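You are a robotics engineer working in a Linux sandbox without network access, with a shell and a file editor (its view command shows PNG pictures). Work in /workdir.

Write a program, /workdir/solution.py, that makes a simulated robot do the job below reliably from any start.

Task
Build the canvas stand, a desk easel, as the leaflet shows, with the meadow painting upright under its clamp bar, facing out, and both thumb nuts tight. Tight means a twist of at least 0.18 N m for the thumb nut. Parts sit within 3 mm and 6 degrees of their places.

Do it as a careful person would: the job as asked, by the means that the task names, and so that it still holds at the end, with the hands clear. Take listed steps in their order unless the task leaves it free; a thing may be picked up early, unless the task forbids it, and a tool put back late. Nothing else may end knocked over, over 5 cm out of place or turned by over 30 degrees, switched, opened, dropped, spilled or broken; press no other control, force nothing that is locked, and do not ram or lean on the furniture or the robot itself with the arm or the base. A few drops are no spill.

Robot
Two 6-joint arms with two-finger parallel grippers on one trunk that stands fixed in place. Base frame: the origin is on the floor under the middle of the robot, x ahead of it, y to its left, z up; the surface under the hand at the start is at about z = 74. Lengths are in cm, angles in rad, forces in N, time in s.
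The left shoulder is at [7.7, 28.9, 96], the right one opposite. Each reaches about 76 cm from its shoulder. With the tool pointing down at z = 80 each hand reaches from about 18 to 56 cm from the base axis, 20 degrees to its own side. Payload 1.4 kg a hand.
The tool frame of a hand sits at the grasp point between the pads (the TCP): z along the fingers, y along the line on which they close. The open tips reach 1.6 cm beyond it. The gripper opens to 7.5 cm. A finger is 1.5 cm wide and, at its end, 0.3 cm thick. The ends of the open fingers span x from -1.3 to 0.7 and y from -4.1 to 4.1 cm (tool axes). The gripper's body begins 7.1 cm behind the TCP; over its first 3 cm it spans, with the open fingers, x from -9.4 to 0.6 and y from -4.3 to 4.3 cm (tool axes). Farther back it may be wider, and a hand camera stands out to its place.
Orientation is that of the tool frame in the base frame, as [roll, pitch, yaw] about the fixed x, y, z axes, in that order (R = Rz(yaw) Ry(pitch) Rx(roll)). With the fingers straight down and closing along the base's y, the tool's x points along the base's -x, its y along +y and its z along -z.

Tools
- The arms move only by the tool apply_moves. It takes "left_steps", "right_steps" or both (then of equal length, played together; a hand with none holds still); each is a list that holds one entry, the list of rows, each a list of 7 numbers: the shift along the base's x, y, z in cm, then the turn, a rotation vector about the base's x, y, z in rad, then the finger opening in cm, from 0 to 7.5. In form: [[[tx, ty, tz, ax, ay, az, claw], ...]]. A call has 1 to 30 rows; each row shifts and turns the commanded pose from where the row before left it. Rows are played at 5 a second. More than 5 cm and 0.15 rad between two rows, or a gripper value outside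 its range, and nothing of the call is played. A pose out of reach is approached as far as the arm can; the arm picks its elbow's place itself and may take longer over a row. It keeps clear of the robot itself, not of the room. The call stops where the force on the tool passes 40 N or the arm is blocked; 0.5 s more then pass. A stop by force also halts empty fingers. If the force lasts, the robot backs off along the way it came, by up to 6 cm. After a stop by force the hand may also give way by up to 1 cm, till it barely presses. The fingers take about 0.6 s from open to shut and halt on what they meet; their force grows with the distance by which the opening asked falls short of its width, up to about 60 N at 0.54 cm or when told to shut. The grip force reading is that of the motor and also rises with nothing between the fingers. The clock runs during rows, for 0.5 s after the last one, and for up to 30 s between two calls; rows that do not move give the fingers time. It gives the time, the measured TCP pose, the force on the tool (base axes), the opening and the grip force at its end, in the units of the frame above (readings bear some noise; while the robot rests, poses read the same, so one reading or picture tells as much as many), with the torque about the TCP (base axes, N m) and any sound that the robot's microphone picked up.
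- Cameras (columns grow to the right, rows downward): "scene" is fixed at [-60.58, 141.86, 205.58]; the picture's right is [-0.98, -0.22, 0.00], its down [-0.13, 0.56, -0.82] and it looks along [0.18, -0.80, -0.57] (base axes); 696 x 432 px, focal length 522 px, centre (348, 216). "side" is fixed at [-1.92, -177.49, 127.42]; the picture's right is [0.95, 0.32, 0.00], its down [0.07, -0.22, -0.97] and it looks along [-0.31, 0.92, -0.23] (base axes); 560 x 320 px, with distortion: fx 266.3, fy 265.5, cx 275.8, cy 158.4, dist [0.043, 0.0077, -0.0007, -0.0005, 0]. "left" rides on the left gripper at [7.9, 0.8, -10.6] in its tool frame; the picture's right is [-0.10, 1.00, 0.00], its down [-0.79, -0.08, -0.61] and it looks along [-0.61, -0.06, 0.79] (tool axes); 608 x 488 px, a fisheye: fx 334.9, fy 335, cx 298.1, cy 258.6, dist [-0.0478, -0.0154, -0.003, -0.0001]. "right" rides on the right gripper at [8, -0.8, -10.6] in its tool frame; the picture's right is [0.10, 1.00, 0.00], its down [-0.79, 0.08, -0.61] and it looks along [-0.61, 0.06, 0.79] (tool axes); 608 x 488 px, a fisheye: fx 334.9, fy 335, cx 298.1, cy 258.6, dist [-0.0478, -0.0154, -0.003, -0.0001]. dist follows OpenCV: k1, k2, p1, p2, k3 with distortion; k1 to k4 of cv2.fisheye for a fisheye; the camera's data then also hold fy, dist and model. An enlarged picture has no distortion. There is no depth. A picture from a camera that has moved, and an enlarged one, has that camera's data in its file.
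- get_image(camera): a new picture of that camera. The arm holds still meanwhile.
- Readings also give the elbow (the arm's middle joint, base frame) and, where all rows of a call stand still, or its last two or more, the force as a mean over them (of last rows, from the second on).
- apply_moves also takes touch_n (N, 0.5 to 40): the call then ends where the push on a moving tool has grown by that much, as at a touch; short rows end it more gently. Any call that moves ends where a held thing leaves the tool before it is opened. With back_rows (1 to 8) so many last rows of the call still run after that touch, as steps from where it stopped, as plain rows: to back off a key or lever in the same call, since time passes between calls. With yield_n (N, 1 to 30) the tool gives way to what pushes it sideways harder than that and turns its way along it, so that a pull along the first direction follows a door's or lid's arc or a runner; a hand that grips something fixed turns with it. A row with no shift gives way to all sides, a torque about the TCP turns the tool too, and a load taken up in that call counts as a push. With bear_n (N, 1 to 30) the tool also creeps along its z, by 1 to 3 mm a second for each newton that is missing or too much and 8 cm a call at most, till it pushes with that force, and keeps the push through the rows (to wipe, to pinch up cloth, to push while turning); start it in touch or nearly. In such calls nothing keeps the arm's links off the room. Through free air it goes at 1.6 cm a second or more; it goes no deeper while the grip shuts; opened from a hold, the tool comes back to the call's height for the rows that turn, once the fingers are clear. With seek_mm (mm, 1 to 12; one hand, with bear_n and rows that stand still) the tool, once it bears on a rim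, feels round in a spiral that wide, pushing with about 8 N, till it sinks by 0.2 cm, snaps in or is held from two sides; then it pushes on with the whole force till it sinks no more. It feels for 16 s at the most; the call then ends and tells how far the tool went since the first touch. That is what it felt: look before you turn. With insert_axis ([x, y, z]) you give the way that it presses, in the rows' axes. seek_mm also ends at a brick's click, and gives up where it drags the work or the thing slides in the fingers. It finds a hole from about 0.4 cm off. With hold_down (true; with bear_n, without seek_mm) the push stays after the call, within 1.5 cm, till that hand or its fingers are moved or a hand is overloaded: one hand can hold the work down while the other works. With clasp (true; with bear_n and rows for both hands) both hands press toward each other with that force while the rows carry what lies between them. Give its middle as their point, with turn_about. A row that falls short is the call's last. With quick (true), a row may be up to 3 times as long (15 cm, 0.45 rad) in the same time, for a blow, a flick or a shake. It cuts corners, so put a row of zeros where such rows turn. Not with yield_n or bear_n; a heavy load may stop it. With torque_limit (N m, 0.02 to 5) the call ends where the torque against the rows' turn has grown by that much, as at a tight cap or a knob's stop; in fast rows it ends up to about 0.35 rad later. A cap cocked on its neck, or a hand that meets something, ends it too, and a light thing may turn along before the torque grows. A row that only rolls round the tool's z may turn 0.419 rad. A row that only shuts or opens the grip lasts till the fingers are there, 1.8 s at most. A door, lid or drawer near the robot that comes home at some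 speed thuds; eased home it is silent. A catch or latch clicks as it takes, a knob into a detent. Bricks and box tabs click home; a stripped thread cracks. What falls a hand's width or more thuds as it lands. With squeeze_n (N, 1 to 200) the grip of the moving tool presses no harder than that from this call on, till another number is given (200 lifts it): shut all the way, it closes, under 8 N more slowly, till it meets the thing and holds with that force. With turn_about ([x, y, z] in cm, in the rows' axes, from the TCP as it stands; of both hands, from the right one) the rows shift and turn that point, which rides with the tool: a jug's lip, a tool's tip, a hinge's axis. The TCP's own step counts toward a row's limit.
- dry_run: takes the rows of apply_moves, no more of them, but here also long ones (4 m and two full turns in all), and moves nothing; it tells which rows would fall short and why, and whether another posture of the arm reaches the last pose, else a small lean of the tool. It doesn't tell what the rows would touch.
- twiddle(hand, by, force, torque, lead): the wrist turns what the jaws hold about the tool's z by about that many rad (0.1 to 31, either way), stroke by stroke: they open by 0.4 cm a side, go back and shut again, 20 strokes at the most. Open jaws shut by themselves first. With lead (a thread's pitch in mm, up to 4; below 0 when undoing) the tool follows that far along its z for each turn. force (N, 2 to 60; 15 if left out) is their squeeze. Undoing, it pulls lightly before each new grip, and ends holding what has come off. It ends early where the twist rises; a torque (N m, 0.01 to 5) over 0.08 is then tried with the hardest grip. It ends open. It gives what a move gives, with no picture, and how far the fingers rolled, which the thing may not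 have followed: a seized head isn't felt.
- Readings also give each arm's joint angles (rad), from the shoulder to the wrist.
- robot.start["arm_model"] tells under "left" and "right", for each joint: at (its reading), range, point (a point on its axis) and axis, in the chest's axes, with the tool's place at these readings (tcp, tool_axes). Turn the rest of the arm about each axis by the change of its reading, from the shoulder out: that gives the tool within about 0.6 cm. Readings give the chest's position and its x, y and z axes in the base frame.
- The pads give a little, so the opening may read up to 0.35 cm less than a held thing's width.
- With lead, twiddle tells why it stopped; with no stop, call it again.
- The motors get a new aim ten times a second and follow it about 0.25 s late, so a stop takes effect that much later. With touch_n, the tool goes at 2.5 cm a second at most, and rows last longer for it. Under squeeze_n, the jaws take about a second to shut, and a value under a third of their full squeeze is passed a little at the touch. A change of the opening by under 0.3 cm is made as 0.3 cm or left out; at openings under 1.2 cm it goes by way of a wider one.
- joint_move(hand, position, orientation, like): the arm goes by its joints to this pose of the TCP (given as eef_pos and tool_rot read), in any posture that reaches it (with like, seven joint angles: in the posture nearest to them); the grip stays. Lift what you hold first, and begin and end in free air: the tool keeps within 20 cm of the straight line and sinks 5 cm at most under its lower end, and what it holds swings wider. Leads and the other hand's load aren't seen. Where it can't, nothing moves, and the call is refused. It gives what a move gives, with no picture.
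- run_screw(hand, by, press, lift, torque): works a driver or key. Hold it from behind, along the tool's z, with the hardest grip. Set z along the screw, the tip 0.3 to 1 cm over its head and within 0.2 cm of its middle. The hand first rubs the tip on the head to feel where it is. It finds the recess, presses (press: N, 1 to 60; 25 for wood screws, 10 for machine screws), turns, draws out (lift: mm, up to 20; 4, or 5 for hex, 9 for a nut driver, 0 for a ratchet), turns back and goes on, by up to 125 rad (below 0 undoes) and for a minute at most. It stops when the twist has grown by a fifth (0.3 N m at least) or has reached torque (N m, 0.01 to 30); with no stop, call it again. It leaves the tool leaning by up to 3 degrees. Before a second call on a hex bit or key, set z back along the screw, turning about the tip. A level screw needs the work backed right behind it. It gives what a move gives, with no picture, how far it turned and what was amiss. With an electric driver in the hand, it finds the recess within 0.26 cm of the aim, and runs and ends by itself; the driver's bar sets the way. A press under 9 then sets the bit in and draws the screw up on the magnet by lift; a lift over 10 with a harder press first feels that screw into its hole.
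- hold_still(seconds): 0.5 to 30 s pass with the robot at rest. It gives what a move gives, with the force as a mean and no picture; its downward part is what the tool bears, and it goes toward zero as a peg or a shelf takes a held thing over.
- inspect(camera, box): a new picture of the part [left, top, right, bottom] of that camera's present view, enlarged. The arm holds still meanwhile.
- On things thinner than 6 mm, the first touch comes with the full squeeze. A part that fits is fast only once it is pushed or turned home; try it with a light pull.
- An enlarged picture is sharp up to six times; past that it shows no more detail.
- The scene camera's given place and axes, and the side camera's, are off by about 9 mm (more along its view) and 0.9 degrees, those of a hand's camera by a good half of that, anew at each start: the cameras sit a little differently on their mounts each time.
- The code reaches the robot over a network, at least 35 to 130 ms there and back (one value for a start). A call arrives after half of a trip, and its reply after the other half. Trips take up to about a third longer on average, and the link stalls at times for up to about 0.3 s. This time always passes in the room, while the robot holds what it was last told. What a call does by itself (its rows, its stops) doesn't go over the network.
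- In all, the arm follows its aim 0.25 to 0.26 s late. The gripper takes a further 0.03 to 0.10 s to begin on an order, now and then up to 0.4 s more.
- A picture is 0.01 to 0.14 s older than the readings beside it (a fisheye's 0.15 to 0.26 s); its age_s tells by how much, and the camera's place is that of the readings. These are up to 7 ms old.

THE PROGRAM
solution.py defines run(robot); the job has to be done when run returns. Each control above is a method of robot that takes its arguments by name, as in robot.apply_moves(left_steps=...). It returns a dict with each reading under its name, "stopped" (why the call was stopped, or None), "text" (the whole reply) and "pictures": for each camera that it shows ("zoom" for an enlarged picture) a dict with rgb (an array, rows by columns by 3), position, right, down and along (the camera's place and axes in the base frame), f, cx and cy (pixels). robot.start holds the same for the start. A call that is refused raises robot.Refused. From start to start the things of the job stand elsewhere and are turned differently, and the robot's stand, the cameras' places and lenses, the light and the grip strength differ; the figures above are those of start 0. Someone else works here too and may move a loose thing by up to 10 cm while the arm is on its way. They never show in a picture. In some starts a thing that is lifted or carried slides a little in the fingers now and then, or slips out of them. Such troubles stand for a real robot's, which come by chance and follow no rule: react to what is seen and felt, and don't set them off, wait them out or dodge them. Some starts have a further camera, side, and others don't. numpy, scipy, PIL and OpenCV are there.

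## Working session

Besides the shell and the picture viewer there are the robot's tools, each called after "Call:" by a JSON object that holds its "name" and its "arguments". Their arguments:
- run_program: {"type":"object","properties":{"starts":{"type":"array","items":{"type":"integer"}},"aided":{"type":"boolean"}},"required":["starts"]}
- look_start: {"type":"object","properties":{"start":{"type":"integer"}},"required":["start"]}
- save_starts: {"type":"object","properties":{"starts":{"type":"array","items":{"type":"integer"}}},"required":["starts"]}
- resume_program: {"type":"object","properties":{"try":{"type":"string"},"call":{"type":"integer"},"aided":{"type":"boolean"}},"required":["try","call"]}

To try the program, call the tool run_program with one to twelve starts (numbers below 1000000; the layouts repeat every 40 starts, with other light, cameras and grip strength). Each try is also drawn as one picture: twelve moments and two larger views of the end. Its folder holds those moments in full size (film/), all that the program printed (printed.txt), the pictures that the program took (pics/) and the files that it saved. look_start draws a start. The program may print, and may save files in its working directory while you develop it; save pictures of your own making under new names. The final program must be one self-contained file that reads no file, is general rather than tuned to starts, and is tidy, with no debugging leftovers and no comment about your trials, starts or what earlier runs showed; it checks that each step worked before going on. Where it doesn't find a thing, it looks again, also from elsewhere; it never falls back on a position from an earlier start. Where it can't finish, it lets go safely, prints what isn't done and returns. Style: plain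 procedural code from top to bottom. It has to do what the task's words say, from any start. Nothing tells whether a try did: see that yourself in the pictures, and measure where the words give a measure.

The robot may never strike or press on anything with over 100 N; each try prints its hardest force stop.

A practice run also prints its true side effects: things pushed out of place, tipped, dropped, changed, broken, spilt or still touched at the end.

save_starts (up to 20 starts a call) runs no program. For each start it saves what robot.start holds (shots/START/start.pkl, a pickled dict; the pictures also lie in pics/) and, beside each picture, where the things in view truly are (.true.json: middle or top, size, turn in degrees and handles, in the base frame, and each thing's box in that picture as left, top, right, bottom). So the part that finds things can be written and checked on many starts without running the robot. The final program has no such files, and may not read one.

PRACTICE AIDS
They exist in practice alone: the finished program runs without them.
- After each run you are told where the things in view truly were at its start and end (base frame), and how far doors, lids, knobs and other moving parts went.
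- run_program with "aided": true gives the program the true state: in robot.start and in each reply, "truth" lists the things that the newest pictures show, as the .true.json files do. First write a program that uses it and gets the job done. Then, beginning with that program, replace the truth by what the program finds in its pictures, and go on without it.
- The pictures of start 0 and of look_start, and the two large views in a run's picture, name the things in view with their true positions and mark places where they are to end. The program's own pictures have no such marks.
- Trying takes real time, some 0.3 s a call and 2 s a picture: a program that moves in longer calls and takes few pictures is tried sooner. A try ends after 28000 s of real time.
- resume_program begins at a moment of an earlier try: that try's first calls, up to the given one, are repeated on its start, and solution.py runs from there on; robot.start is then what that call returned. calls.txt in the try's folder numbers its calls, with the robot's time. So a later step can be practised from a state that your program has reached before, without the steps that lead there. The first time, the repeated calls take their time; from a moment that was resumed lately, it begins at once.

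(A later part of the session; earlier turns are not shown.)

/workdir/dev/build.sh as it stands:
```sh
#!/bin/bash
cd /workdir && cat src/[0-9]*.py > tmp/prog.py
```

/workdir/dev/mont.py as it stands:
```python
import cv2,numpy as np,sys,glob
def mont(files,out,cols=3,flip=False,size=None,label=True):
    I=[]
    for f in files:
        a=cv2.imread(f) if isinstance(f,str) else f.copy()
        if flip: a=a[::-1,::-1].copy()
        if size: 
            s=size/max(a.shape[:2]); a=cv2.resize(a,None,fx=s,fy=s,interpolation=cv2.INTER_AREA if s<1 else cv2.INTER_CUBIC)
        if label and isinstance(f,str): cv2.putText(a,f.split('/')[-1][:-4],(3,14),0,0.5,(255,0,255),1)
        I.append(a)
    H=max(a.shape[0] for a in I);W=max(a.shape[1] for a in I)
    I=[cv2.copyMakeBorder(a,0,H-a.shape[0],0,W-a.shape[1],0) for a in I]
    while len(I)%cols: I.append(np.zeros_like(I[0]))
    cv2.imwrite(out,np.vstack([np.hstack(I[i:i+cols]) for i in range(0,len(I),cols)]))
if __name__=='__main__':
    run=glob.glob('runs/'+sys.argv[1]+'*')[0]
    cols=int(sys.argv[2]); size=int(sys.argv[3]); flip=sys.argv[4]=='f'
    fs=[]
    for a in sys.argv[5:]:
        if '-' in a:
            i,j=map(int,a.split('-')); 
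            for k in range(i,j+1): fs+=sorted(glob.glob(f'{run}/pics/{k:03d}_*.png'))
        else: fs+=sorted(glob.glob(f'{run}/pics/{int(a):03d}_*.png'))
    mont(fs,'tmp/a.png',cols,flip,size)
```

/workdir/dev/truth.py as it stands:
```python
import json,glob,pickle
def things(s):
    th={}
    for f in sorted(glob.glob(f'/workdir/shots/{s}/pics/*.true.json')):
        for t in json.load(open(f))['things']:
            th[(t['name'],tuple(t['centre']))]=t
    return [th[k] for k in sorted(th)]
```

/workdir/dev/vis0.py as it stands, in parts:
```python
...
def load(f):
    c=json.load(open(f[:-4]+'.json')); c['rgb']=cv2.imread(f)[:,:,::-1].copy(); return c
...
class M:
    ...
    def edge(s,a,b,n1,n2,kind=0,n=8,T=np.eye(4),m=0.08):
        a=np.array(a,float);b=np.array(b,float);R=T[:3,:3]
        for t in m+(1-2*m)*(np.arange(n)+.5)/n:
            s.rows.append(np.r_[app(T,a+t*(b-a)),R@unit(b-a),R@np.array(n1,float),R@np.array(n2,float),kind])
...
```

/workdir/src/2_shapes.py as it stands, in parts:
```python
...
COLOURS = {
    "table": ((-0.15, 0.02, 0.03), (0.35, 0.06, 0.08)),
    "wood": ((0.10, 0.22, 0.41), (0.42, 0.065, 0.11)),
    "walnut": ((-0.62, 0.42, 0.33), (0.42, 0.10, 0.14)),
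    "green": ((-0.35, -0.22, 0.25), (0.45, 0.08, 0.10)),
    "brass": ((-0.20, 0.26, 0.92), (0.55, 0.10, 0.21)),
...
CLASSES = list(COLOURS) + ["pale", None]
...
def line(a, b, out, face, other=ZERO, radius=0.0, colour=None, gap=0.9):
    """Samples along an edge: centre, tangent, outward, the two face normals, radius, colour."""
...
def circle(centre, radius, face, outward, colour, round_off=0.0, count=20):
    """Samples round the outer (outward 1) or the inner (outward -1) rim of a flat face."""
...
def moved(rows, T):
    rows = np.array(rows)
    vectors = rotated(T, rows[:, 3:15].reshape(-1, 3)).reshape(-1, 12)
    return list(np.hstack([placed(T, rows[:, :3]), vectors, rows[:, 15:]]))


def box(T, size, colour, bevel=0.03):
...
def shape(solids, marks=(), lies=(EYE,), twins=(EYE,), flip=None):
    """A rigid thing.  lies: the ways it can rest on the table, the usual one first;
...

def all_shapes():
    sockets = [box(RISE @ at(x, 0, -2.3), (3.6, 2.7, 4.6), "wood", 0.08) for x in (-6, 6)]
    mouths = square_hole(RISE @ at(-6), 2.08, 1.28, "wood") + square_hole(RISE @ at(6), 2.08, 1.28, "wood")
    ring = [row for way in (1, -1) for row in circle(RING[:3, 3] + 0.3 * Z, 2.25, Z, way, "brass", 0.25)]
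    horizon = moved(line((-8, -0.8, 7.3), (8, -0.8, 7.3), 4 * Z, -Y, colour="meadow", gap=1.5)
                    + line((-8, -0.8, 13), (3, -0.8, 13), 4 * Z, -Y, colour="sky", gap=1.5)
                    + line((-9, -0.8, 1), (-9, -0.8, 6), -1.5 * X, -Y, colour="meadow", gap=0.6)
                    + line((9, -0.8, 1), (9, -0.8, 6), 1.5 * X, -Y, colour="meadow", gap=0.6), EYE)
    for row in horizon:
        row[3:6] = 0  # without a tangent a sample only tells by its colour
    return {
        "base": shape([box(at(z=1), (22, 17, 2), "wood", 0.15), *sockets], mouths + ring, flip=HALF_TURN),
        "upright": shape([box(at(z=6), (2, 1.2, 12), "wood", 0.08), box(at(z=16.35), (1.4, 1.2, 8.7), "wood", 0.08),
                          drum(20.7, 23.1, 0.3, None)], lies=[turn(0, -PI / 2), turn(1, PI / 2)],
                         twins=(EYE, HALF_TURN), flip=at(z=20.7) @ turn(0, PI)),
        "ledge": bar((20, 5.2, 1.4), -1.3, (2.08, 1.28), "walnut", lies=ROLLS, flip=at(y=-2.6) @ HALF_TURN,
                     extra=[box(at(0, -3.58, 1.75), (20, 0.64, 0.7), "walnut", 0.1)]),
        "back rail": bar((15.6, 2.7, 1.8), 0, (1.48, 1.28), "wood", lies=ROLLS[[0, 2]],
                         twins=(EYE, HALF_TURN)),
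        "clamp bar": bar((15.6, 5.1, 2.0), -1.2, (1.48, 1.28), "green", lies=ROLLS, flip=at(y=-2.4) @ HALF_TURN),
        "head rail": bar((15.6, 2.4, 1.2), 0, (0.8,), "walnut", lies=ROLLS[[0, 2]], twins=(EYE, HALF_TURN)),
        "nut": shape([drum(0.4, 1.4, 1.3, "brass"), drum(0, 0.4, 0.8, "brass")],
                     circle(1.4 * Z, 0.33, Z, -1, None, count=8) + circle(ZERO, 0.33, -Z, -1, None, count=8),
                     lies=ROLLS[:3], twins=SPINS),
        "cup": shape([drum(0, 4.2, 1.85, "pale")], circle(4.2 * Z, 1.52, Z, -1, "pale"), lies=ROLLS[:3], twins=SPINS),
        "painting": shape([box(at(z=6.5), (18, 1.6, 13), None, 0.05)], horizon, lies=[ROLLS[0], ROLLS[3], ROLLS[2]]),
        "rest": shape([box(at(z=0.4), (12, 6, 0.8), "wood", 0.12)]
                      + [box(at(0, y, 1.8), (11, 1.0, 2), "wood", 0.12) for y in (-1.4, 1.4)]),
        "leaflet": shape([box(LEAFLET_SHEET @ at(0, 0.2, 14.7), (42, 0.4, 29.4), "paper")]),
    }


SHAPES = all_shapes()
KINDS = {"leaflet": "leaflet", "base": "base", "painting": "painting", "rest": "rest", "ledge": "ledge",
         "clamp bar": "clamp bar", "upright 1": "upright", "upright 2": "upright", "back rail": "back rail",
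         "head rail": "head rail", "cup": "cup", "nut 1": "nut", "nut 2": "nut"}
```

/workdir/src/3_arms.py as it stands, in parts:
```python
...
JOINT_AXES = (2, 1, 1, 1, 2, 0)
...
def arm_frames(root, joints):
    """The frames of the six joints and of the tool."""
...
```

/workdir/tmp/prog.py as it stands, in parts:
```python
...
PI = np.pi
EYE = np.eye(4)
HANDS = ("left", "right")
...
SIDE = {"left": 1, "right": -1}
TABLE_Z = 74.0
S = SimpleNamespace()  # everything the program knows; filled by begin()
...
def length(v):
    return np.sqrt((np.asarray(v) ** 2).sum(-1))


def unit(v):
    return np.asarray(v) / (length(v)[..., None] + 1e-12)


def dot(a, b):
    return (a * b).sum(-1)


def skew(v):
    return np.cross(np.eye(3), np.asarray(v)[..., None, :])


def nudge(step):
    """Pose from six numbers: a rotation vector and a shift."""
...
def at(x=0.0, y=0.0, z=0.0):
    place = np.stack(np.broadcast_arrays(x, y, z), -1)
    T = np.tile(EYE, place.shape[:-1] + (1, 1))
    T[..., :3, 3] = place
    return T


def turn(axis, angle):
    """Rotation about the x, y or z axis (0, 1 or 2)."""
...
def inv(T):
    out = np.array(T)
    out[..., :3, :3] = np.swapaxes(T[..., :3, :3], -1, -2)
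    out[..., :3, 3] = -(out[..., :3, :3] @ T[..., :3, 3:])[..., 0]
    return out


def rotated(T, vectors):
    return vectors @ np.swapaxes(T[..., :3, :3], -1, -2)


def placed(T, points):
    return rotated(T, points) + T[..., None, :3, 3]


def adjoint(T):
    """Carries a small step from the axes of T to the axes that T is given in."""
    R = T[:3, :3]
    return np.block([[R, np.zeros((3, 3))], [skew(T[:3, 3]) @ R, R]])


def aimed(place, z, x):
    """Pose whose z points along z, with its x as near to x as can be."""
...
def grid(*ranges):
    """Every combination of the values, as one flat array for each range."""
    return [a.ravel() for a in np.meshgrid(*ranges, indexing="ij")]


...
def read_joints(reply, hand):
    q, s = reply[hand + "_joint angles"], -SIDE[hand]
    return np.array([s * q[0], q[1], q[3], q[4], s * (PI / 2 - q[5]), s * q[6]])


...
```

```bash
cd /workdir && python3 - <<'E'
import re
s=open('src/2_shapes.py').read()
s=s.replace('''    horizon = moved(line((-8, -0.8, 7.3), (8, -0.8, 7.3), 4 * Z, -Y, colour="meadow", gap=1.5)
                    + line((-8, -0.8, 13), (3, -0.8, 13), 4 * Z, -Y, colour="sky", gap=1.5)
                    + line((-9, -0.8, 1), (-9, -0.8, 6), -1.5 * X, -Y, colour="meadow", gap=0.6)
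                    + line((9, -0.8, 1), (9, -0.8, 6), 1.5 * X, -Y, colour="meadow", gap=0.6), EYE)
    for row in horizon:
        row[3:6] = 0  # without a tangent a sample only tells by its colour
''','''    # A long outward vector marks a soft border: it is judged by its colours and not fitted as an edge.
    scenery = (line((-8, -0.8, 7.3), (8, -0.8, 7.3), 5 * Z, -Y, colour="meadow", gap=1.5)
               + line((-8, -0.8, 13), (3, -0.8, 13), 4 * Z, -Y, colour="sky", gap=1.5)
               + line((-9, -0.8, 1), (-9, -0.8, 6), -1.5 * X, -Y, colour="meadow", gap=0.6)
               + line((9, -0.8, 1), (9, -0.8, 6), 1.5 * X, -Y, colour="meadow", gap=0.6))
''').replace('0.05)], horizon,','0.05)], scenery,')
s=s.replace('''        "leaflet": shape(''','''        "fingers": shape([box(at(-4.4, 0, -8.1), (10, 10, 2), None)], finger_outline()),
        "leaflet": shape(''')
s=s.replace('''def all_shapes():''','''def finger_outline():
    """The edges of the open fingers that the hand's own camera sees against the table."""
    outer = ((0.3, 0.33, 1.1), (0.3, 0.64, -0.3), (0.3, 1.3, -2.7), (0.3, 2.25, -5.0))
    inner = ((-1.39, 0.0, 0.97), (-1.61, 0.05, 0.43), (-3.1, 0.1, -1.32), (-5.8, 0.15, -4.1))
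    rows = line((0.6, -3, -7.1), (0.6, 3, -7.1), Z, X, colour="dark")[:0]
    for side in (-1, 1):
        for corners, out in ((outer, side * Y), (inner, -side * Y)):
            corners = (np.array(corners) + 3.75 * Y) * (1, side, 1)
            for a, b in zip(corners, corners[1:]):
                rows += line(a, b, out, X, colour="dark", gap=0.4)
        rows += line((-1.03, 3.8 * side, 1.36), (-1.03, 4.0 * side, 1.36), Z, X, colour="dark")
    return rows


def all_shapes():''')
open('src/2_shapes.py','w').write(s)
E
cat >> src/3_arms.py <<'E'
def hand_balls():
    """Balls (centre, radius, finger side) that fill the gripper, in the tool's axes."""
    balls = []
    for z, back, radius in ((1.42, -1.2, 0.17), (0.6, -1.6, 0.24), (-0.3, -2.2, 0.33), (-1.3, -3.1, 0.45),
                            (-2.5, -4.2, 0.63), (-3.7, -5.4, 0.85), (-5.0, -6.7, 1.1), (-6.2, -8.0, 1.25)):
        for x, side in zip(*grid(np.linspace(back + radius, 0.6 - radius, 3 if z > 0 else 4), (-1, 1))):
            balls.append((x, side * radius, z, radius, side))
    balls += [(x, y, -8.2, 1.3, 0) for x, y in zip(*grid(np.linspace(-8.2, -0.6, 4), np.linspace(-4, 4, 4)))]
    balls += [(-4.4, 0, z, 3.2, 0) for z in (-11.5, -15)]
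    balls += [(x, 0, -12, 0.7, 0) for x in (0, 1.5, 3, 4.5, 6)] + [(8.4, 0, -11.3, 1.9, 0)]
    return np.array(balls)


HAND_BALLS = hand_balls()
ARM_BALLS = ((1, 0, 0, 4.5), (1, 0, 7, 3.8), (1, 0, 13, 3.8), (1, 0, 20, 3.8), (2, 0, 0, 4.5), (2, 4, 6, 3.8),
             (2, 9, 6, 3.3), (2, 14, 6, 3.3), (2, 19, 6, 3.3), (3, 0, 0, 4.0), (3, 4, 4, 3.5), (4, 0, 0, 3.3),
             (4, 0, 4.5, 3.3), (4, 0, 8, 3.3))  # joint, x, z, radius
BALL_RADII = np.r_[HAND_BALLS[:, 3], [ball[3] for ball in ARM_BALLS]]


def gripper_points(opening):
    return HAND_BALLS[:, :3] + np.multiply.outer(np.asarray(opening) / 2, HAND_BALLS[:, 4:] * Y)


def ball_centres(hand, joints, opening):
    """Where the balls of a whole arm are at these true joint angles."""
    frames = arm_frames(true_root(hand), joints)
    links = [placed(frames[k], np.array([[x, 0, z]], float)) for k, x, z, _ in ARM_BALLS]
    return np.concatenate([placed(frames[-1], gripper_points(opening))] + links, -2)


E
cat > src/4_estimate.py <<'E'
# ------------------------------------------------------------------------------------ what is where
# One Kalman filter holds the errors of both arms and the poses of all things.  An arm has six rows of
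# six: joint offsets, errors of its root and its flange, sag under weight, camera mount, passing drift.

ARM_SLOT = {"left": slice(0, 36), "right": slice(36, 72)}
SLOT = {name: slice(72 + 6 * k, 78 + 6 * k) for k, name in enumerate(KINDS)}
STATE = 72 + 6 * len(KINDS)
DRIFT = np.array([0.0015, 0.0015, 0.002, 0.003, 0.003, 0.003])
ARM_SPREAD = np.r_[[0.04] * 6, [0.015] * 3, [0.4] * 3, [0.01] * 3, [0.15] * 3,
                   0, 1.5e-4, 2e-4, 8e-4, 8e-4, 1e-3, [0.012] * 3, [0.4] * 3, DRIFT]


def spread(angles, shifts, axes=EYE):
    """Covariance of a pose from its spreads about and along the given axes."""
    A = np.kron(np.eye(2), axes[:3, :3])
    return A @ np.diag(np.r_[np.broadcast_to(angles, 3), np.broadcast_to(shifts, 3)] ** 2) @ A.T


def table_spread(T, angle, shift):
    """Covariance, in its own axes, of a thing that lies on the table."""
    return spread((0.002, 0.002, angle), (shift, shift, 0.02), inv(T))


def note_joints(hand, joints):
    """Take a new joint reading; the drift fades as the arm moves."""
    arm = S.arm[hand]
    keep = np.exp(-np.abs(joints - arm.joints).max() / 0.15)
    drift = np.arange(STATE)[ARM_SLOT[hand]][30:]
    S.x[drift] *= keep
    S.P[drift] *= keep
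    S.P[:, drift] *= keep
    S.P[drift, drift] += (1 - keep ** 2) * DRIFT ** 2
    frames = arm_frames(arm.root, joints)
    masses = ((2, frames[2][:3, 3]), (3, frames[3][:3, 3]), (6, (frames[6] @ at(-3, 0, -12))[:3, 3]))
    arm.joints = joints
    arm.lever = np.array([sum(np.cross(place - frames[k][:3, 3], -Z) @ frames[k][:3, axis]
                              for link, place in masses if link > k) for k, axis in enumerate(JOINT_AXES)])


def true_root(hand):
    return S.arm[hand].root @ nudge(S.x[ARM_SLOT[hand]][6:12])


def true_joints(hand, x=None):
    offsets, _, _, sag, _, drift = (S.x if x is None else x)[ARM_SLOT[hand]].reshape(6, 6)
    return S.arm[hand].joints + offsets + sag * S.arm[hand].lever + drift


def chain(name, x):
    """World pose of a hand or thing in state x, and how it shifts and turns with that state."""
    if name == "table":
        return EYE, np.zeros((6, STATE))
    if name in HANDS:
        errors = x[ARM_SLOT[name]].reshape(6, 6)
        root = S.arm[name].root @ nudge(errors[1])
        frames = arm_frames(root, true_joints(name, x))
        T = frames[-1] @ nudge(errors[2])
        axes = np.stack([adjoint(F)[:, axis] for F, axis in zip(frames, JOINT_AXES)], 1)
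        J = np.zeros((6, STATE))
        J[:, ARM_SLOT[name]] = np.hstack([axes, adjoint(root), adjoint(T), axes * S.arm[name].lever,
                                          np.zeros((6, 6)), axes])
        return T, J
    thing = S.things[name]
    T, J = chain(thing.parent, x)
    T = T @ thing.pose @ nudge(x[SLOT[name]])
    J[:, SLOT[name]] += adjoint(T)
    return T, J


def camera_chain(hand, x):
    T, J = chain(hand, x)
    mount = np.arange(STATE)[ARM_SLOT[hand]][24:30]
    T = T @ S.arm[hand].mount @ nudge(x[mount])
    J[:, mount] += adjoint(T)
    return T, J


def where(name):
    return chain(name, S.x)[0]


def form_of(name):
    return SHAPES[KINDS.get(name, "fingers")]


def middle_of(name):
    return placed(where(name), form_of(name).middle[None])[0]


def put(name, parent, T, covariance):
    """Start the belief about a thing anew: it is at world pose T and moves with its parent."""
    S.things[name] = SimpleNamespace(parent=parent, pose=inv(where(parent)) @ T)
    slot = SLOT[name]
    S.x[slot] = S.P[slot] = S.P[:, slot] = 0
    S.P[slot, slot] = covariance


def loosen(name, covariance):
    S.P[SLOT[name], SLOT[name]] += covariance


def commit(x, P):
    S.x, S.P = x.copy(), (P + P.T) / 2
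    for name, thing in S.things.items():
        thing.pose = thing.pose @ nudge(S.x[SLOT[name]])
        S.x[SLOT[name]] = 0


def children(parent):
    return [name for name, thing in S.things.items() if thing.parent == parent]


E
cat > src/5_vision.py <<'E'
# ------------------------------------------------------------------------------------ pictures

OPPONENTS = np.array([[0.2, 0.3, 0.1], [1.0, -1.0, 0.0], [0.4, 0.4, -0.8]], np.float32)


def project(lens, points):
    x, y, z = np.moveaxis(points, -1, 0)
    if lens.get("model") == "fisheye":
        off = np.hypot(x, y) + 1e-9
        angle = np.minimum(np.arctan2(off, z), 1.45)
        gain = angle * np.polyval([*lens["dist"][::-1], 1], angle * angle) / off
    else:
        gain = 1 / np.maximum(z, 1e-3)
    return np.stack([lens["f"] * gain * x + lens["cx"], lens.get("fy", lens["f"]) * gain * y + lens["cy"]], -1) - 0.5


def rays(lens, pixels):
    """Directions, in the camera's axes, of the pixels of a fisheye picture."""
    flat = (pixels + 0.5 - (lens["cx"], lens["cy"])) / lens["f"]
    angle = length(flat)
    for _ in range(8):
        angle = np.minimum(length(flat) / np.polyval([*lens["dist"][::-1], 1], angle * angle), 1.45)
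    return np.concatenate([np.sin(angle)[..., None] * unit(flat), np.cos(angle)[..., None]], -1)


def sample(image, pixels):
    u, v = np.moveaxis(pixels.astype(np.float32), -1, 0)
    return cv2.remap(image, u, v, cv2.INTER_LINEAR, borderMode=cv2.BORDER_REPLICATE)


def cell(pic, pixels):
    """Row and column of the pixels, held inside the picture."""
    rows, columns = pic.cover.shape
    return (np.clip(pixels[..., 1] + 0.5, 0, rows - 1).astype(int),
            np.clip(pixels[..., 0] + 0.5, 0, columns - 1).astype(int))


def robot_cover(lens, camera):
    """For each pixel the distance from which on the robot or the picture's border hides things."""
    rows, columns = lens["rgb"].shape[:2]
    cover = np.full((rows, columns), 1e3, np.float32)
    centres = np.vstack([ball_centres(h, true_joints(h), S.arm[h].opening) for h in HANDS])
    centres, radii = placed(inv(camera), centres), np.tile(BALL_RADII, 2) + 0.3
    spots = project(lens, centres)
    sizes = length(project(lens, centres + radii[:, None] * unit(np.cross(centres, Z + 0.01 * X))) - spots)
    for k in np.argsort(-length(centres)):
        if centres[k, 2] > radii[k] and np.abs(spots[k]).max() < 5000:
            cv2.circle(cover, tuple(spots[k].astype(int)), int(min(sizes[k], 3000)),
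                       float(length(centres[k]) - radii[k] / 2), -1)
    cv2.rectangle(cover, (0, 0), (columns - 1, rows - 1), 0, 6)
    if lens.get("model") == "fisheye":
        v, u = np.ogrid[:rows, :columns]
        cover[np.hypot(u - lens["cx"], v - lens["cy"]) > 0.95 * lens["f"]] = 0
    return cover


def table_grey(lens, camera, tones):
    """The commonest colour where the middle of the table must be."""
    x, y = grid(np.arange(38, 62, 0.5), np.arange(-45, 45, 0.5))
    pixels = project(lens, placed(inv(camera), np.stack([x, y, TABLE_Z + 0 * x], -1)))
    pixels = pixels[(np.abs(pixels - (304, 160)) < (270, 150)).all(1)]
    found = sample(tones, pixels[None])[0]
    found = found[found[:, 0] > np.percentile(found[:, 0], 25)][::3]
    alike = length(found[:, None, 1:] - found[None, :, 1:]) < 0.07
    plain = np.exp(-(found[:, 2] / 0.6) ** 2)
    return np.median(found[alike[np.argmax(alike.sum(1) * plain)]], 0)


def prepare(hand, lens):
    """A picture with all that the searches and fits need of it."""
    arm, camera = S.arm[hand], camera_chain(hand, S.x)[0]
    zoom = 1.0 if lens.get("model") == "fisheye" else float(np.clip(lens["f"] / 335, 1, 2.5))
    rgb = lens["rgb"].astype(np.float32)
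    logs = np.log(cv2.GaussianBlur(rgb, (0, 0), 1.0 * zoom) + 6)
    tones = np.dstack([logs[..., 1], logs[..., 0] - logs[..., 1], logs[..., 1] - logs[..., 2]])
    if arm.grey is None:
        arm.grey = table_grey(lens, camera, tones)
    tones -= arm.grey
    odds = np.stack([np.exp(-0.5 * (((tones - np.float32(mean)) / np.float32(width)) ** 2).sum(-1))
                     for mean, width in COLOURS.values()])
    odds /= odds.sum(0) + 0.004
    ridge = tones[..., 0] - cv2.GaussianBlur(tones[..., 0], (0, 0), 5 * zoom)
    pale = np.clip(ridge / 0.12, 0, 1) * (odds[0] + odds[CLASSES.index("paper")])
    balance = np.exp([-arm.grey[1], 0, arm.grey[2]]).astype(np.float32)
    return SimpleNamespace(hand=hand, lens=lens, zoom=zoom, cover=robot_cover(lens, camera),
                           odds=np.concatenate([odds, pale[None], np.full_like(pale, 0.5)[None]]),
                           image=(cv2.GaussianBlur(rgb, (0, 0), 0.6 * zoom) * balance) @ OPPONENTS.T)


def outline(form, T, pick):
    """For poses T in the camera's axes: which edge samples show, whether on the silhouette, and their
    places and outward directions in the thing's axes."""
    view = unit(inv(T)[:, None, :3, 3] - form.centre[pick])
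    first, second = dot(view, form.face[pick]) > 0, dot(view, form.other[pick]) > 0
    pose, k = np.nonzero((first != second) | (first & (form.radius[pick] < 0.2) & (len(T) == 1)))
    rim, view, k = (first != second)[pose, k], view[pose, k], pick[k]
    across = unit(np.cross(form.tangent[k], view))
    across *= np.sign(dot(across, form.out[k]) + 1e-9)[:, None]
    points = form.centre[k] + form.radius[k, None] * np.where(rim[:, None], across, form.out[k])
    return pose, k, rim, points, across


def contrast(pic, form, T, stride=1):
    """How well each pose lays the thing's silhouette on a patch of its colour, and the samples in view."""
    pose, k, rim, points, across = outline(form, T, np.nonzero(form.colour < len(CLASSES) - 1)[0][::stride])
    pose, k, points, across = pose[rim], k[rim], points[rim], across[rim] * length(form.out[k[rim]])[:, None]
    R = T[pose, :3, :3]
    points, across = (R @ points[..., None])[..., 0] + T[pose, :3, 3], (R @ across[..., None])[..., 0]
    inner, outer = cell(pic, project(pic.lens, points - 0.22 * across)), cell(pic, project(pic.lens, points + 0.45 * across))
    shown = (np.minimum(pic.cover[inner], pic.cover[outer]) > length(points)) & (points[:, 2] > 0)
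    colour = form.colour[k]
    value = pic.odds[(colour, *inner)] * (1 - pic.odds[(colour, *outer)]) * (0.6 + 0.4 * pic.odds[(0, *outer)])
    count = np.bincount(pose, shown, len(T))
    return np.bincount(pose, value * shown, len(T)) / (count + 0.3 * (np.bincount(pose, None, len(T)) - count) + 1), count


def scenery(x):
    """All solids of the known things, in the world."""
    names = list(S.things)
    return (np.concatenate([chain(n, x)[0] @ form_of(n).poses for n in names]),
            np.concatenate([form_of(n).half - 0.3 * form_of(n).corner[:, None] * (1, 1, 0) for n in names]))


def hidden(solids, eye, points):
    """Which points lie behind a solid, seen from the eye."""
    poses, half = inv(solids[0]), np.maximum(solids[1][:, None] - 0.06, 0.01)
    start = placed(poses, eye[None])
    way = placed(poses, points) - start + 1e-9
    near, far = (-half - start) / way, (half - start) / way
    enter, leave = np.minimum(near, far).max(-1), np.maximum(near, far).min(-1)
    return ((enter < leave) & (enter < 1) & (leave > 0)).any(0)


def find_edges(pic, name, x, span, solids):
    """Look across each visible edge sample for the edge in the picture, up to span pixels off."""
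    form, T, camera = form_of(name), chain(name, x)[0], camera_chain(pic.hand, x)[0]
    pick = np.nonzero((length(form.out) < 1.1) & ((name in KINDS) | (form.colour < len(CLASSES) - 1)))[0]
    _, k, rim, points, across = outline(form, (inv(camera) @ T)[None], pick)
    seen = placed(inv(camera) @ T, points)
    pixels = project(pic.lens, seen)
    shown = seen[:, 2] > 1
    if name in KINDS:
        shown &= pic.cover[cell(pic, pixels)] > length(seen)
        shown[shown] = ~hidden(solids, camera[:3, 3], placed(T, (points + 0.05 * across)[shown]))
    if shown.sum() < 6:
        return None
    k, rim, points, across, seen, pixels = (a[shown] for a in (k, rim, points, across, seen, pixels))
    along = unit(project(pic.lens, seen + 0.01 * rotated(inv(camera) @ T, form.tangent[k])) - pixels)
    normal = along[:, ::-1] * (1, -1)
    normal *= np.sign(dot(normal, project(pic.lens, seen + 0.01 * rotated(inv(camera) @ T, across)) - pixels))[:, None]
    offsets = np.arange(-span - 1, span + 1.1, 0.5)
    track = pixels[:, None] + pic.zoom * offsets[:, None] * normal[:, None]
    profile = sum(sample(pic.image, track + pic.zoom * aside * along[:, None]) for aside in (-1.5, 0, 1.5)) / 3
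    slope = length(profile[:, 2:] - profile[:, :-2]) / (profile[..., :1].mean(1) + 15)
    colour, reach = form.colour[k, None], 2 * pic.zoom * normal[:, None]
    agree = pic.odds[(colour, *cell(pic, track - reach))] * (1 - 0.7 * pic.odds[(colour, *cell(pic, track + reach))])
    agree = np.where(rim[:, None], agree, 0.3)[:, 2:-2]
    peak = (slope[:, 1:-1] >= slope[:, 2:]) & (slope[:, 1:-1] > slope[:, :-2])
    score = peak * np.sqrt(slope[:, 1:-1]) * (0.25 + agree) * np.exp(-(offsets[2:-2] / span) ** 2)
    best, each = score.argmax(1), np.arange(len(k))
    before, top, after = (slope[each, best + d] for d in range(3))
    offset = offsets[best + 2] + 0.25 * (before - after) / np.minimum(before - 2 * top + after, -1e-9)
    weight = peak[each, best] * np.clip((top - 0.02) / 0.05, 0, 1) * np.where(rim, 1, 0.4)
    return SimpleNamespace(k=k, rim=rim, points=points, normal=normal, weight=weight, agree=agree[each, best],
                           target=pixels + pic.zoom * offset[:, None] * normal, offset=offset)


def relative_chain(pic, name, x):
    """A thing's pose in the camera's axes, and its step in its own axes for a change of the state."""
    T, J = chain(name, x)
    camera, K = camera_chain(pic.hand, x)
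    return inv(camera) @ T, adjoint(inv(T)) @ (J - K)


def edge_information(pic, T, edges, softness, middle):
    """Normal equations of one thing's edge misfits for a step of that thing."""
    pixels = project(pic.lens, placed(T, edges.points))
    slopes = np.stack([dot(project(pic.lens, placed(T, edges.points + 1e-3 * e)) - pixels, edges.normal) / 1e-3
                       for e in np.eye(3)], 1)
    A, misfit = np.hstack([np.cross(edges.points, slopes), slopes]), dot(edges.target - pixels, edges.normal)
    noise = np.hypot(0.7 * pic.zoom, 0.04 * length(slopes))
    weight = edges.weight / noise ** 2 / (1 + (misfit / (softness * noise)) ** 2) ** 2
    info, pull = A.T @ (A * weight[:, None]), A.T @ (weight * misfit)
    floor = adjoint(at(*middle)) @ spread(0.002, 0.02) @ adjoint(at(*middle)).T
    blunt = np.linalg.inv(np.eye(6) + info @ floor)
    return blunt @ info, blunt @ pull


def fit(pic, names, x, spans=(7, 5, 3, 2, 2)):
    """Adjust the state so that the things' edges lie on the picture's.  Returns the state, its
    covariance, and for each thing in view the share of its silhouette that was found."""
    P, found = S.P, {}
    for span in spans:
        solids = scenery(x) if S.things else None
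        found = {name: find_edges(pic, name, x, span, solids) for name in names}
        found = {name: edges for name, edges in found.items() if edges is not None}
        for softness in (0.8 * span, 0.4 * span + 0.7) if found else ():
            H, info, pull = [], np.zeros((6 * len(found),) * 2), []
            for k, (name, edges) in enumerate(found.items()):
                T, J = relative_chain(pic, name, x)
                info[6 * k:6 * k + 6, 6 * k:6 * k + 6], b = edge_information(pic, T, edges, softness, form_of(name).middle)
                H.append(J)
                pull.append(b)
            H = np.vstack(H)
            gain = S.P @ H.T @ np.linalg.inv(np.eye(len(H)) + info @ H @ S.P @ H.T)
            step = S.x - x + gain @ (np.concatenate(pull) + info @ H @ (x - S.x))
            x = x + step / max(1, np.abs((H @ step).reshape(-1, 6) / (0.1, 0.1, 0.1, 2, 2, 2)).max())
            P = S.P - gain @ info @ H @ S.P
    return x, P, {name: support(edges) for name, edges in found.items()}


def support(edges):
    good = (np.abs(edges.offset) < 1.3) * edges.weight * np.clip(edges.agree / 0.15, 0, 1)
    return good[edges.rim].sum() / (edges.rim.sum() + 2)


def explore(pic, names, P, x):
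    """Random search, within the covariance P, for the state that best lays the things on their colours."""
    values, axes = np.linalg.eigh(P)
    root = (axes * np.sqrt(np.maximum(values, 0))).T
    chains = [(form_of(name), *relative_chain(pic, name, x)) for name in names]
    elite = np.zeros((1, STATE))
    for scale in (1.3, 0.6, 0.3, 0.15, 0.07):
        trials = elite[S.random.integers(len(elite), size=700)] + scale * S.random.normal(size=(700, STATE)) @ root
        trials = np.vstack([elite, trials])
        score = 0
        for form, T, J in chains:
            poses = nudge(trials @ (adjoint(T) @ J).T) @ T if len(names) > 1 else T @ nudge(trials @ J.T)
            score = score + contrast(pic, form, poses, 3 if len(names) > 1 else 1)[0] * np.sqrt(form.reach)
        elite = trials[np.argsort(-score)[:int(2 + 10 * scale)]]
    return x + elite[0]


def doubt(pic, name, P):
    """By how many pixels the thing may be off in the picture."""
    T, J = relative_chain(pic, name, S.x)
    form = form_of(name)
    points = form.skin[::7]
    G = np.concatenate([-skew(points), np.tile(np.eye(3), (len(points), 1, 1))], -1) @ J
    return 335 * np.mean(np.sqrt(dot(G @ P, G).sum(-1)) / length(placed(T, points)))


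def in_view(pic, name):
    return find_edges(pic, name, S.x, 2, scenery(S.x)) is not None


def absorb(pic):
    """Bring the belief in line with a picture.  Returns the support of each thing that should show."""
    names, x = [name for name in S.things if in_view(pic, name)], S.x
    arms = S.P * np.outer(*[np.arange(STATE) < 72] * 2)
    resting = [name for name in names if S.things[name].parent not in HANDS]
    if resting and np.median([doubt(pic, name, S.P) for name in resting]) > 6 and len(resting) > 2:
        x = explore(pic, resting, S.P, x)
    for name in names:
        own = np.zeros_like(S.P)
        own[SLOT[name], SLOT[name]] = S.P[SLOT[name], SLOT[name]]
        if min(doubt(pic, name, own), doubt(pic, name, S.P)) > 4:
            x = explore(pic, [name], own if len(resting) > 2 or name not in resting else S.P, x)
    fingers = [pic.hand] if S.arm[pic.hand].fresh and pic.zoom == 1 else []
    x, P, shares = fit(pic, names + fingers, x)
    good = [name for name in shares if shares[name] > 0.45]
    if len(good) < len(shares):
        for name in set(names) - set(good):
            x[SLOT[name]] = 0
        x, P, _ = fit(pic, good, x, (3, 2)) if good else (S.x, S.P, None)
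    commit(x, P)
    return shares


def claimed(pic, names):
    """Mask of the pixels that these things fill."""
    mask, camera = np.zeros(pic.cover.shape, np.uint8), inv(camera_chain(pic.hand, S.x)[0])
    for name in names:
        form = form_of(name)
        for T, half in zip(camera @ where(name) @ form.poses, form.half):
            cuts = [np.linspace(-h, h, int(h / 4) + 2) for h in half + 0.1]
            for a, b, c in zip(*grid(*(range(len(cut) - 1) for cut in cuts))):
                corners = placed(T, np.stack(grid(cuts[0][a:a + 2], cuts[1][b:b + 2], cuts[2][c:c + 2]), -1))
                if corners[:, 2].min() > 1:
                    cv2.fillConvexPoly(mask, cv2.convexHull(project(pic.lens, corners).astype(np.int32)), 1)
    return mask > 0


def candidates(pic, name, ways):
    """The likeliest poses on the table for a thing that may lie anywhere in the picture."""
    form, camera = form_of(name), camera_chain(pic.hand, S.x)[0]
    colour = np.bincount(form.colour[form.colour < len(CLASSES) - 1]).argmax()
    free = (pic.odds[colour] > 0.5) & (pic.cover > 100) & ~claimed(pic, set(S.things) - {name})
    pixels = np.argwhere(free)[:, ::-1]
    if len(pixels) < 10:
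        return []
    count = 30000
    sight = rotated(camera, rays(pic.lens, pixels[S.random.integers(len(pixels), size=count)].astype(float)))
    poses = turn(2, S.random.uniform(0, 2 * PI, count)) @ np.array(form.lies)[S.random.choice(ways, count)]
    anchors = (form.centre - 0.25 * form.out)[form.colour == colour]
    anchors = placed(poses, anchors[S.random.integers(len(anchors), size=count)][:, None])[:, 0]
    spots = camera[:3, 3] + sight * ((anchors[:, 2] - camera[2, 3]) / np.minimum(sight[:, 2], -1e-3))[:, None] - anchors
    poses = (at(*spots.T * [[1], [1], [0]]) @ poses)[(np.abs(spots[:, :2] - (55, 0)) < (40, 70)).all(1)]
    for keep, stride, jitter in ((600, 5, 0), (40, 2, 0.5), (20, 1, 0.25), (10, 1, 0.1)):
        if not len(poses):
            return []
        if jitter:
            poses = np.repeat(poses, 1 + 1500 // len(poses), 0)
            steps = jitter * S.random.normal(size=(len(poses), 3)) * (1, 1, 1 / form.reach)
            middles = placed(poses, form.middle[None])[:, 0].T
            poses = at(*(middles + steps.T * [[1], [1], [0]])) @ turn(2, steps[:, 2]) @ at(*-middles) @ poses
        score = contrast(pic, form, inv(camera) @ poses, stride)[0]
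        score *= ~claimed(pic, set(S.things) - {name})[cell(pic, project(pic.lens, placed(inv(camera) @ poses, form.middle[None])[:, 0]))] | (name == "rest")
        order = np.argsort(-score)[:keep]
        poses, score = poses[order], score[order]
    return [(score[0], poses[0])]


E
dev/build.sh
```

```text
(no output)
```

```bash
cd /workdir && python3 - <<'E'
s=open('src/5_vision.py').read()
i=s.index('def candidates(')
s=s[:i]+'''def likeliest(pic, name, ways):
    """Score and pose on the table that best suit a thing which may lie anywhere in the picture."""
    form, camera = form_of(name), camera_chain(pic.hand, S.x)[0]
    colour = np.bincount(form.colour[form.colour < len(CLASSES) - 1]).argmax()
    taken = claimed(pic, set(S.things) - {name})
    pixels = np.argwhere((pic.odds[colour] > 0.5) & (pic.cover > 100) & ~taken)[:, ::-1]
    if len(pixels) < 10:
        return 0, None
    count = min(30000, 40 * len(pixels))
    sight = rotated(camera, rays(pic.lens, pixels[S.random.integers(len(pixels), size=count)].astype(float)))
    yaw = S.random.uniform(-PI, PI, count)
    poses = turn(2, yaw / 5 - PI / 2 if name == "leaflet" else yaw) @ np.array(form.lies)[S.random.choice(ways, count)]
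    anchors = (form.centre - 0.25 * form.out)[form.colour == colour]
    anchors = anchors[S.random.integers(len(anchors), size=(2, count))]
    anchors = anchors[0] + (anchors[1] - anchors[0]) * S.random.uniform(0, name not in ("cup", "painting"), (count, 1))
    anchors = placed(poses, anchors[:, None])[:, 0]
    spots = camera[:3, 3] + sight * ((anchors[:, 2] - camera[2, 3]) / np.minimum(sight[:, 2], -1e-3))[:, None] - anchors
    poses = (at(spots[:, 0], spots[:, 1]) @ poses)[(np.abs(spots[:, :2] - (55, 0)) < (40, 70)).all(1)]
    for keep, stride, jitter in ((150, 3, 0), (40, 2, 0.08), (20, 2, 0.04), (10, 1, 0.02), (1, 1, 0.01)):
        if not len(poses):
            return 0, None
        if jitter:
            poses = np.repeat(poses, 1500 // len(poses), 0)
            dx, dy, yaw = jitter * S.random.normal(size=(3, len(poses))) * (np.arange(len(poses)) % 10 > 0)
            middles = at(*placed(poses, form.middle[None])[:, 0].T)
            poses = middles @ at(dx * (2 + form.reach), dy * (2 + form.reach)) @ turn(2, yaw) @ inv(middles) @ poses
        score = contrast(pic, form, inv(camera) @ poses, stride)[0]
        score *= ~taken[cell(pic, project(pic.lens, placed(inv(camera) @ poses, form.middle[None])[:, 0]))]
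        order = np.argsort(-score)[:keep]
        poses, score = poses[order], score[order]
    return score[0], poses[0]


def settle(pic, name, T):
    """Fit a thing on the table, and its look-alike turn, from a rough pose; keep the better if it is good."""
    form, before, best = form_of(name), (S.x.copy(), S.P.copy(), dict(S.things)), None
    others = [n for n in S.things if n != name and in_view(pic, n)]
    for guess in [T] + ([T @ form.flip] if form.flip is not None else []):
        put(name, "table", guess, table_spread(guess, 0.5, 10))
        x, P, shares = fit(pic, [name], S.x, (9, 7, 5, 3, 3, 2, 2))
        share = shares.get(name, 0)
        if best is None or share > best[0]:
            best = (share, x, P, S.things[name])
    S.x, S.P, S.things = before
    if best[0] > 0.55:
        S.things[name] = best[3]
        commit(*best[1:3])
    return best[0]


def discover(pic, name, any_way=False):
    """Search the whole picture for a thing on the table."""
    score, T = likeliest(pic, name, range(len(form_of(name).lies) if any_way else 1))
    share = settle(pic, name, T) if score > 0.25 else 0
    return score, share


'''
open('src/5_vision.py','w').write(s)
E
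cat > src/9_main.py <<'E'
def begin(robot):
    start = robot.start
    S.robot, S.random, S.things, S.arm = robot, np.random.default_rng(0), {}, {}
    S.x, S.P = np.zeros(STATE), np.diag(np.r_[ARM_SPREAD, ARM_SPREAD, np.zeros(STATE - 72)] ** 2)
    for hand in HANDS:
        lens, joints = start["pictures"][hand], read_joints(start, hand)
        root = at(*start["chest position"]) @ at(6, 30 * SIDE[hand])
        mount = inv(arm_frames(root, joints)[-1]) @ aimed(lens["position"], lens["along"], lens["right"])
        S.arm[hand] = SimpleNamespace(root=root, mount=mount, joints=joints, opening=start[hand + "_grip_width"],
                                      grey=None, fresh=True)
        note_joints(hand, joints)
E
sed -i 's/^    if name == "table":$/    if name == "table":/' src/4_estimate.py
cat > dev/tools.py <<'E'
import sys,pickle,time,os
sys.path.insert(0,'/workdir/tmp'); sys.path.insert(0,'/workdir/dev')
import prog as G
from prog import *
from truth import things
from mont import mont
np.set_printoptions(precision=3,suppress=True,linewidth=200)
TN={'easel base':'base','easel upright':'upright','easel ledge':'ledge','back rail':'back rail','clamp bar':'clamp bar','head rail':'head rail','thumb nut':'nut','small brush cup':'cup','poppy meadow painting':'painting','canvas rest':'rest','leaflet':'leaflet'}
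def true_pose(t):
    k=TN[t['name']]; f=SHAPES[k]; c=t['centre']; R=turn(2,np.radians(t['yaw']))
    if k=='leaflet': return at(c[0],c[1],74)@R
    if k=='painting': return at(c[0],c[1],74.8)@R
    if k=='upright': return at(c[0],c[1],74.6)@R@turn(0,-PI/2)@at(z=-11.55)
    return at(c[0],c[1],0)@R@f.lies[0]
def truth_poses(s):
    out={}
    for t in things(s):
        k=TN[t['name']]; n=k if k in KINDS else (k+' 1' if k+' 1' not in out else k+' 2')
        out[n]=true_pose(t)
    return out
def load_start(s):
    return SimpleNamespace(start=pickle.load(open(f'/workdir/shots/{s}/start.pkl','rb')))
def overlay(pic,names=None,scale=1,x=None,flip=True):
    x=S.x if x is None else x
    im=cv2.resize(pic.lens['rgb'][:,:,::-1],None,fx=scale,fy=scale,interpolation=cv2.INTER_CUBIC)
    sol=scenery(x) if S.things else None
    for n in (names or list(S.things)):
        e=find_edges(pic,n,x,2,sol)
        if e is None: continue
        u=project(pic.lens,placed(relative_chain(pic,n,x)[0],e.points))
        good=(np.abs(e.offset)<1.3)*e.weight*np.clip(e.agree/0.15,0,1)/np.where(e.rim,1,.4)
        for p,g,r in zip((u+.5)*scale-.5,good,e.rim):
            cv2.circle(im,(int(p[0]*16),int(p[1]*16)),int(13*scale**.5),((255,0,255) if r else (255,255,0)) if g>.5 else (0,0,255),-1,cv2.LINE_AA,4)
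    return im[::-1,::-1].copy() if flip else im
E
cat > dev/t1.py <<'E'
from tools import *
ims=[]
for s in map(int,sys.argv[1:]):
  for h in HANDS:
    rb=load_start(s); begin(rb); tp=truth_poses(s); t0=time.time()
    pic=prepare(h,rb.start['pictures'][h]); absorb(pic); o=''
    for n in list(KINDS)[1:]:
        if n=='rest': continue
        sc,sh=discover(pic,n)
        o+=f' | {n} {sc:.2f} {sh:.2f}'
    print(s,h,o,round(time.time()-t0,1))
    ims.append(overlay(pic,list(S.things)+[h],1.5))
mont(ims,'/workdir/tmp/a.png',2)
E
dev/build.sh; python3 dev/t1.py 0 11
```

```text
0 left  | base 0.41 0.78 | painting 0.81 0.81 | ledge 0.56 0.85 | clamp bar 0.16 0.00 | upright 1 0.91 0.96 | upright 2 0.86 0.56 | back rail 0.71 0.89 | head rail 0.47 0.93 | cup 0.60 0.66 | nut 1 0.71 0.71 | nut 2 0.33 0.60 6.7
0 right  | base 0.40 0.82 | painting 0.69 0.76 | ledge 0.37 0.72 | clamp bar 0.57 0.97 | upright 1 0.70 0.92 | upright 2 0.65 0.94 | back rail 0.79 0.81 | head rail 0.67 0.75 | cup 0.36 0.22 | nut 1 0.83 0.75 | nut 2 0.79 0.74 6.7
11 left  | base 0.41 0.78 | painting 0.77 0.88 | ledge 0.49 0.86 | clamp bar 0.55 0.92 | upright 1 0.91 0.92 | upright 2 0.77 0.86 | back rail 0.70 0.79 | head rail 0.50 0.91 | cup 0.68 0.81 | nut 1 0.79 0.85 | nut 2 0.66 0.91 7.2
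11 right  | base 0.42 0.82 | painting 0.72 0.81 | ledge 0.31 0.66 | clamp bar 0.70 0.92 | upright 1 0.67 0.94 | upright 2 0.59 0.85 | back rail 0.72 0.81 | head rail 0.68 0.92 | cup 0.43 0.16 | nut 1 0.70 0.89 | nut 2 0.55 0.91 6.9
```

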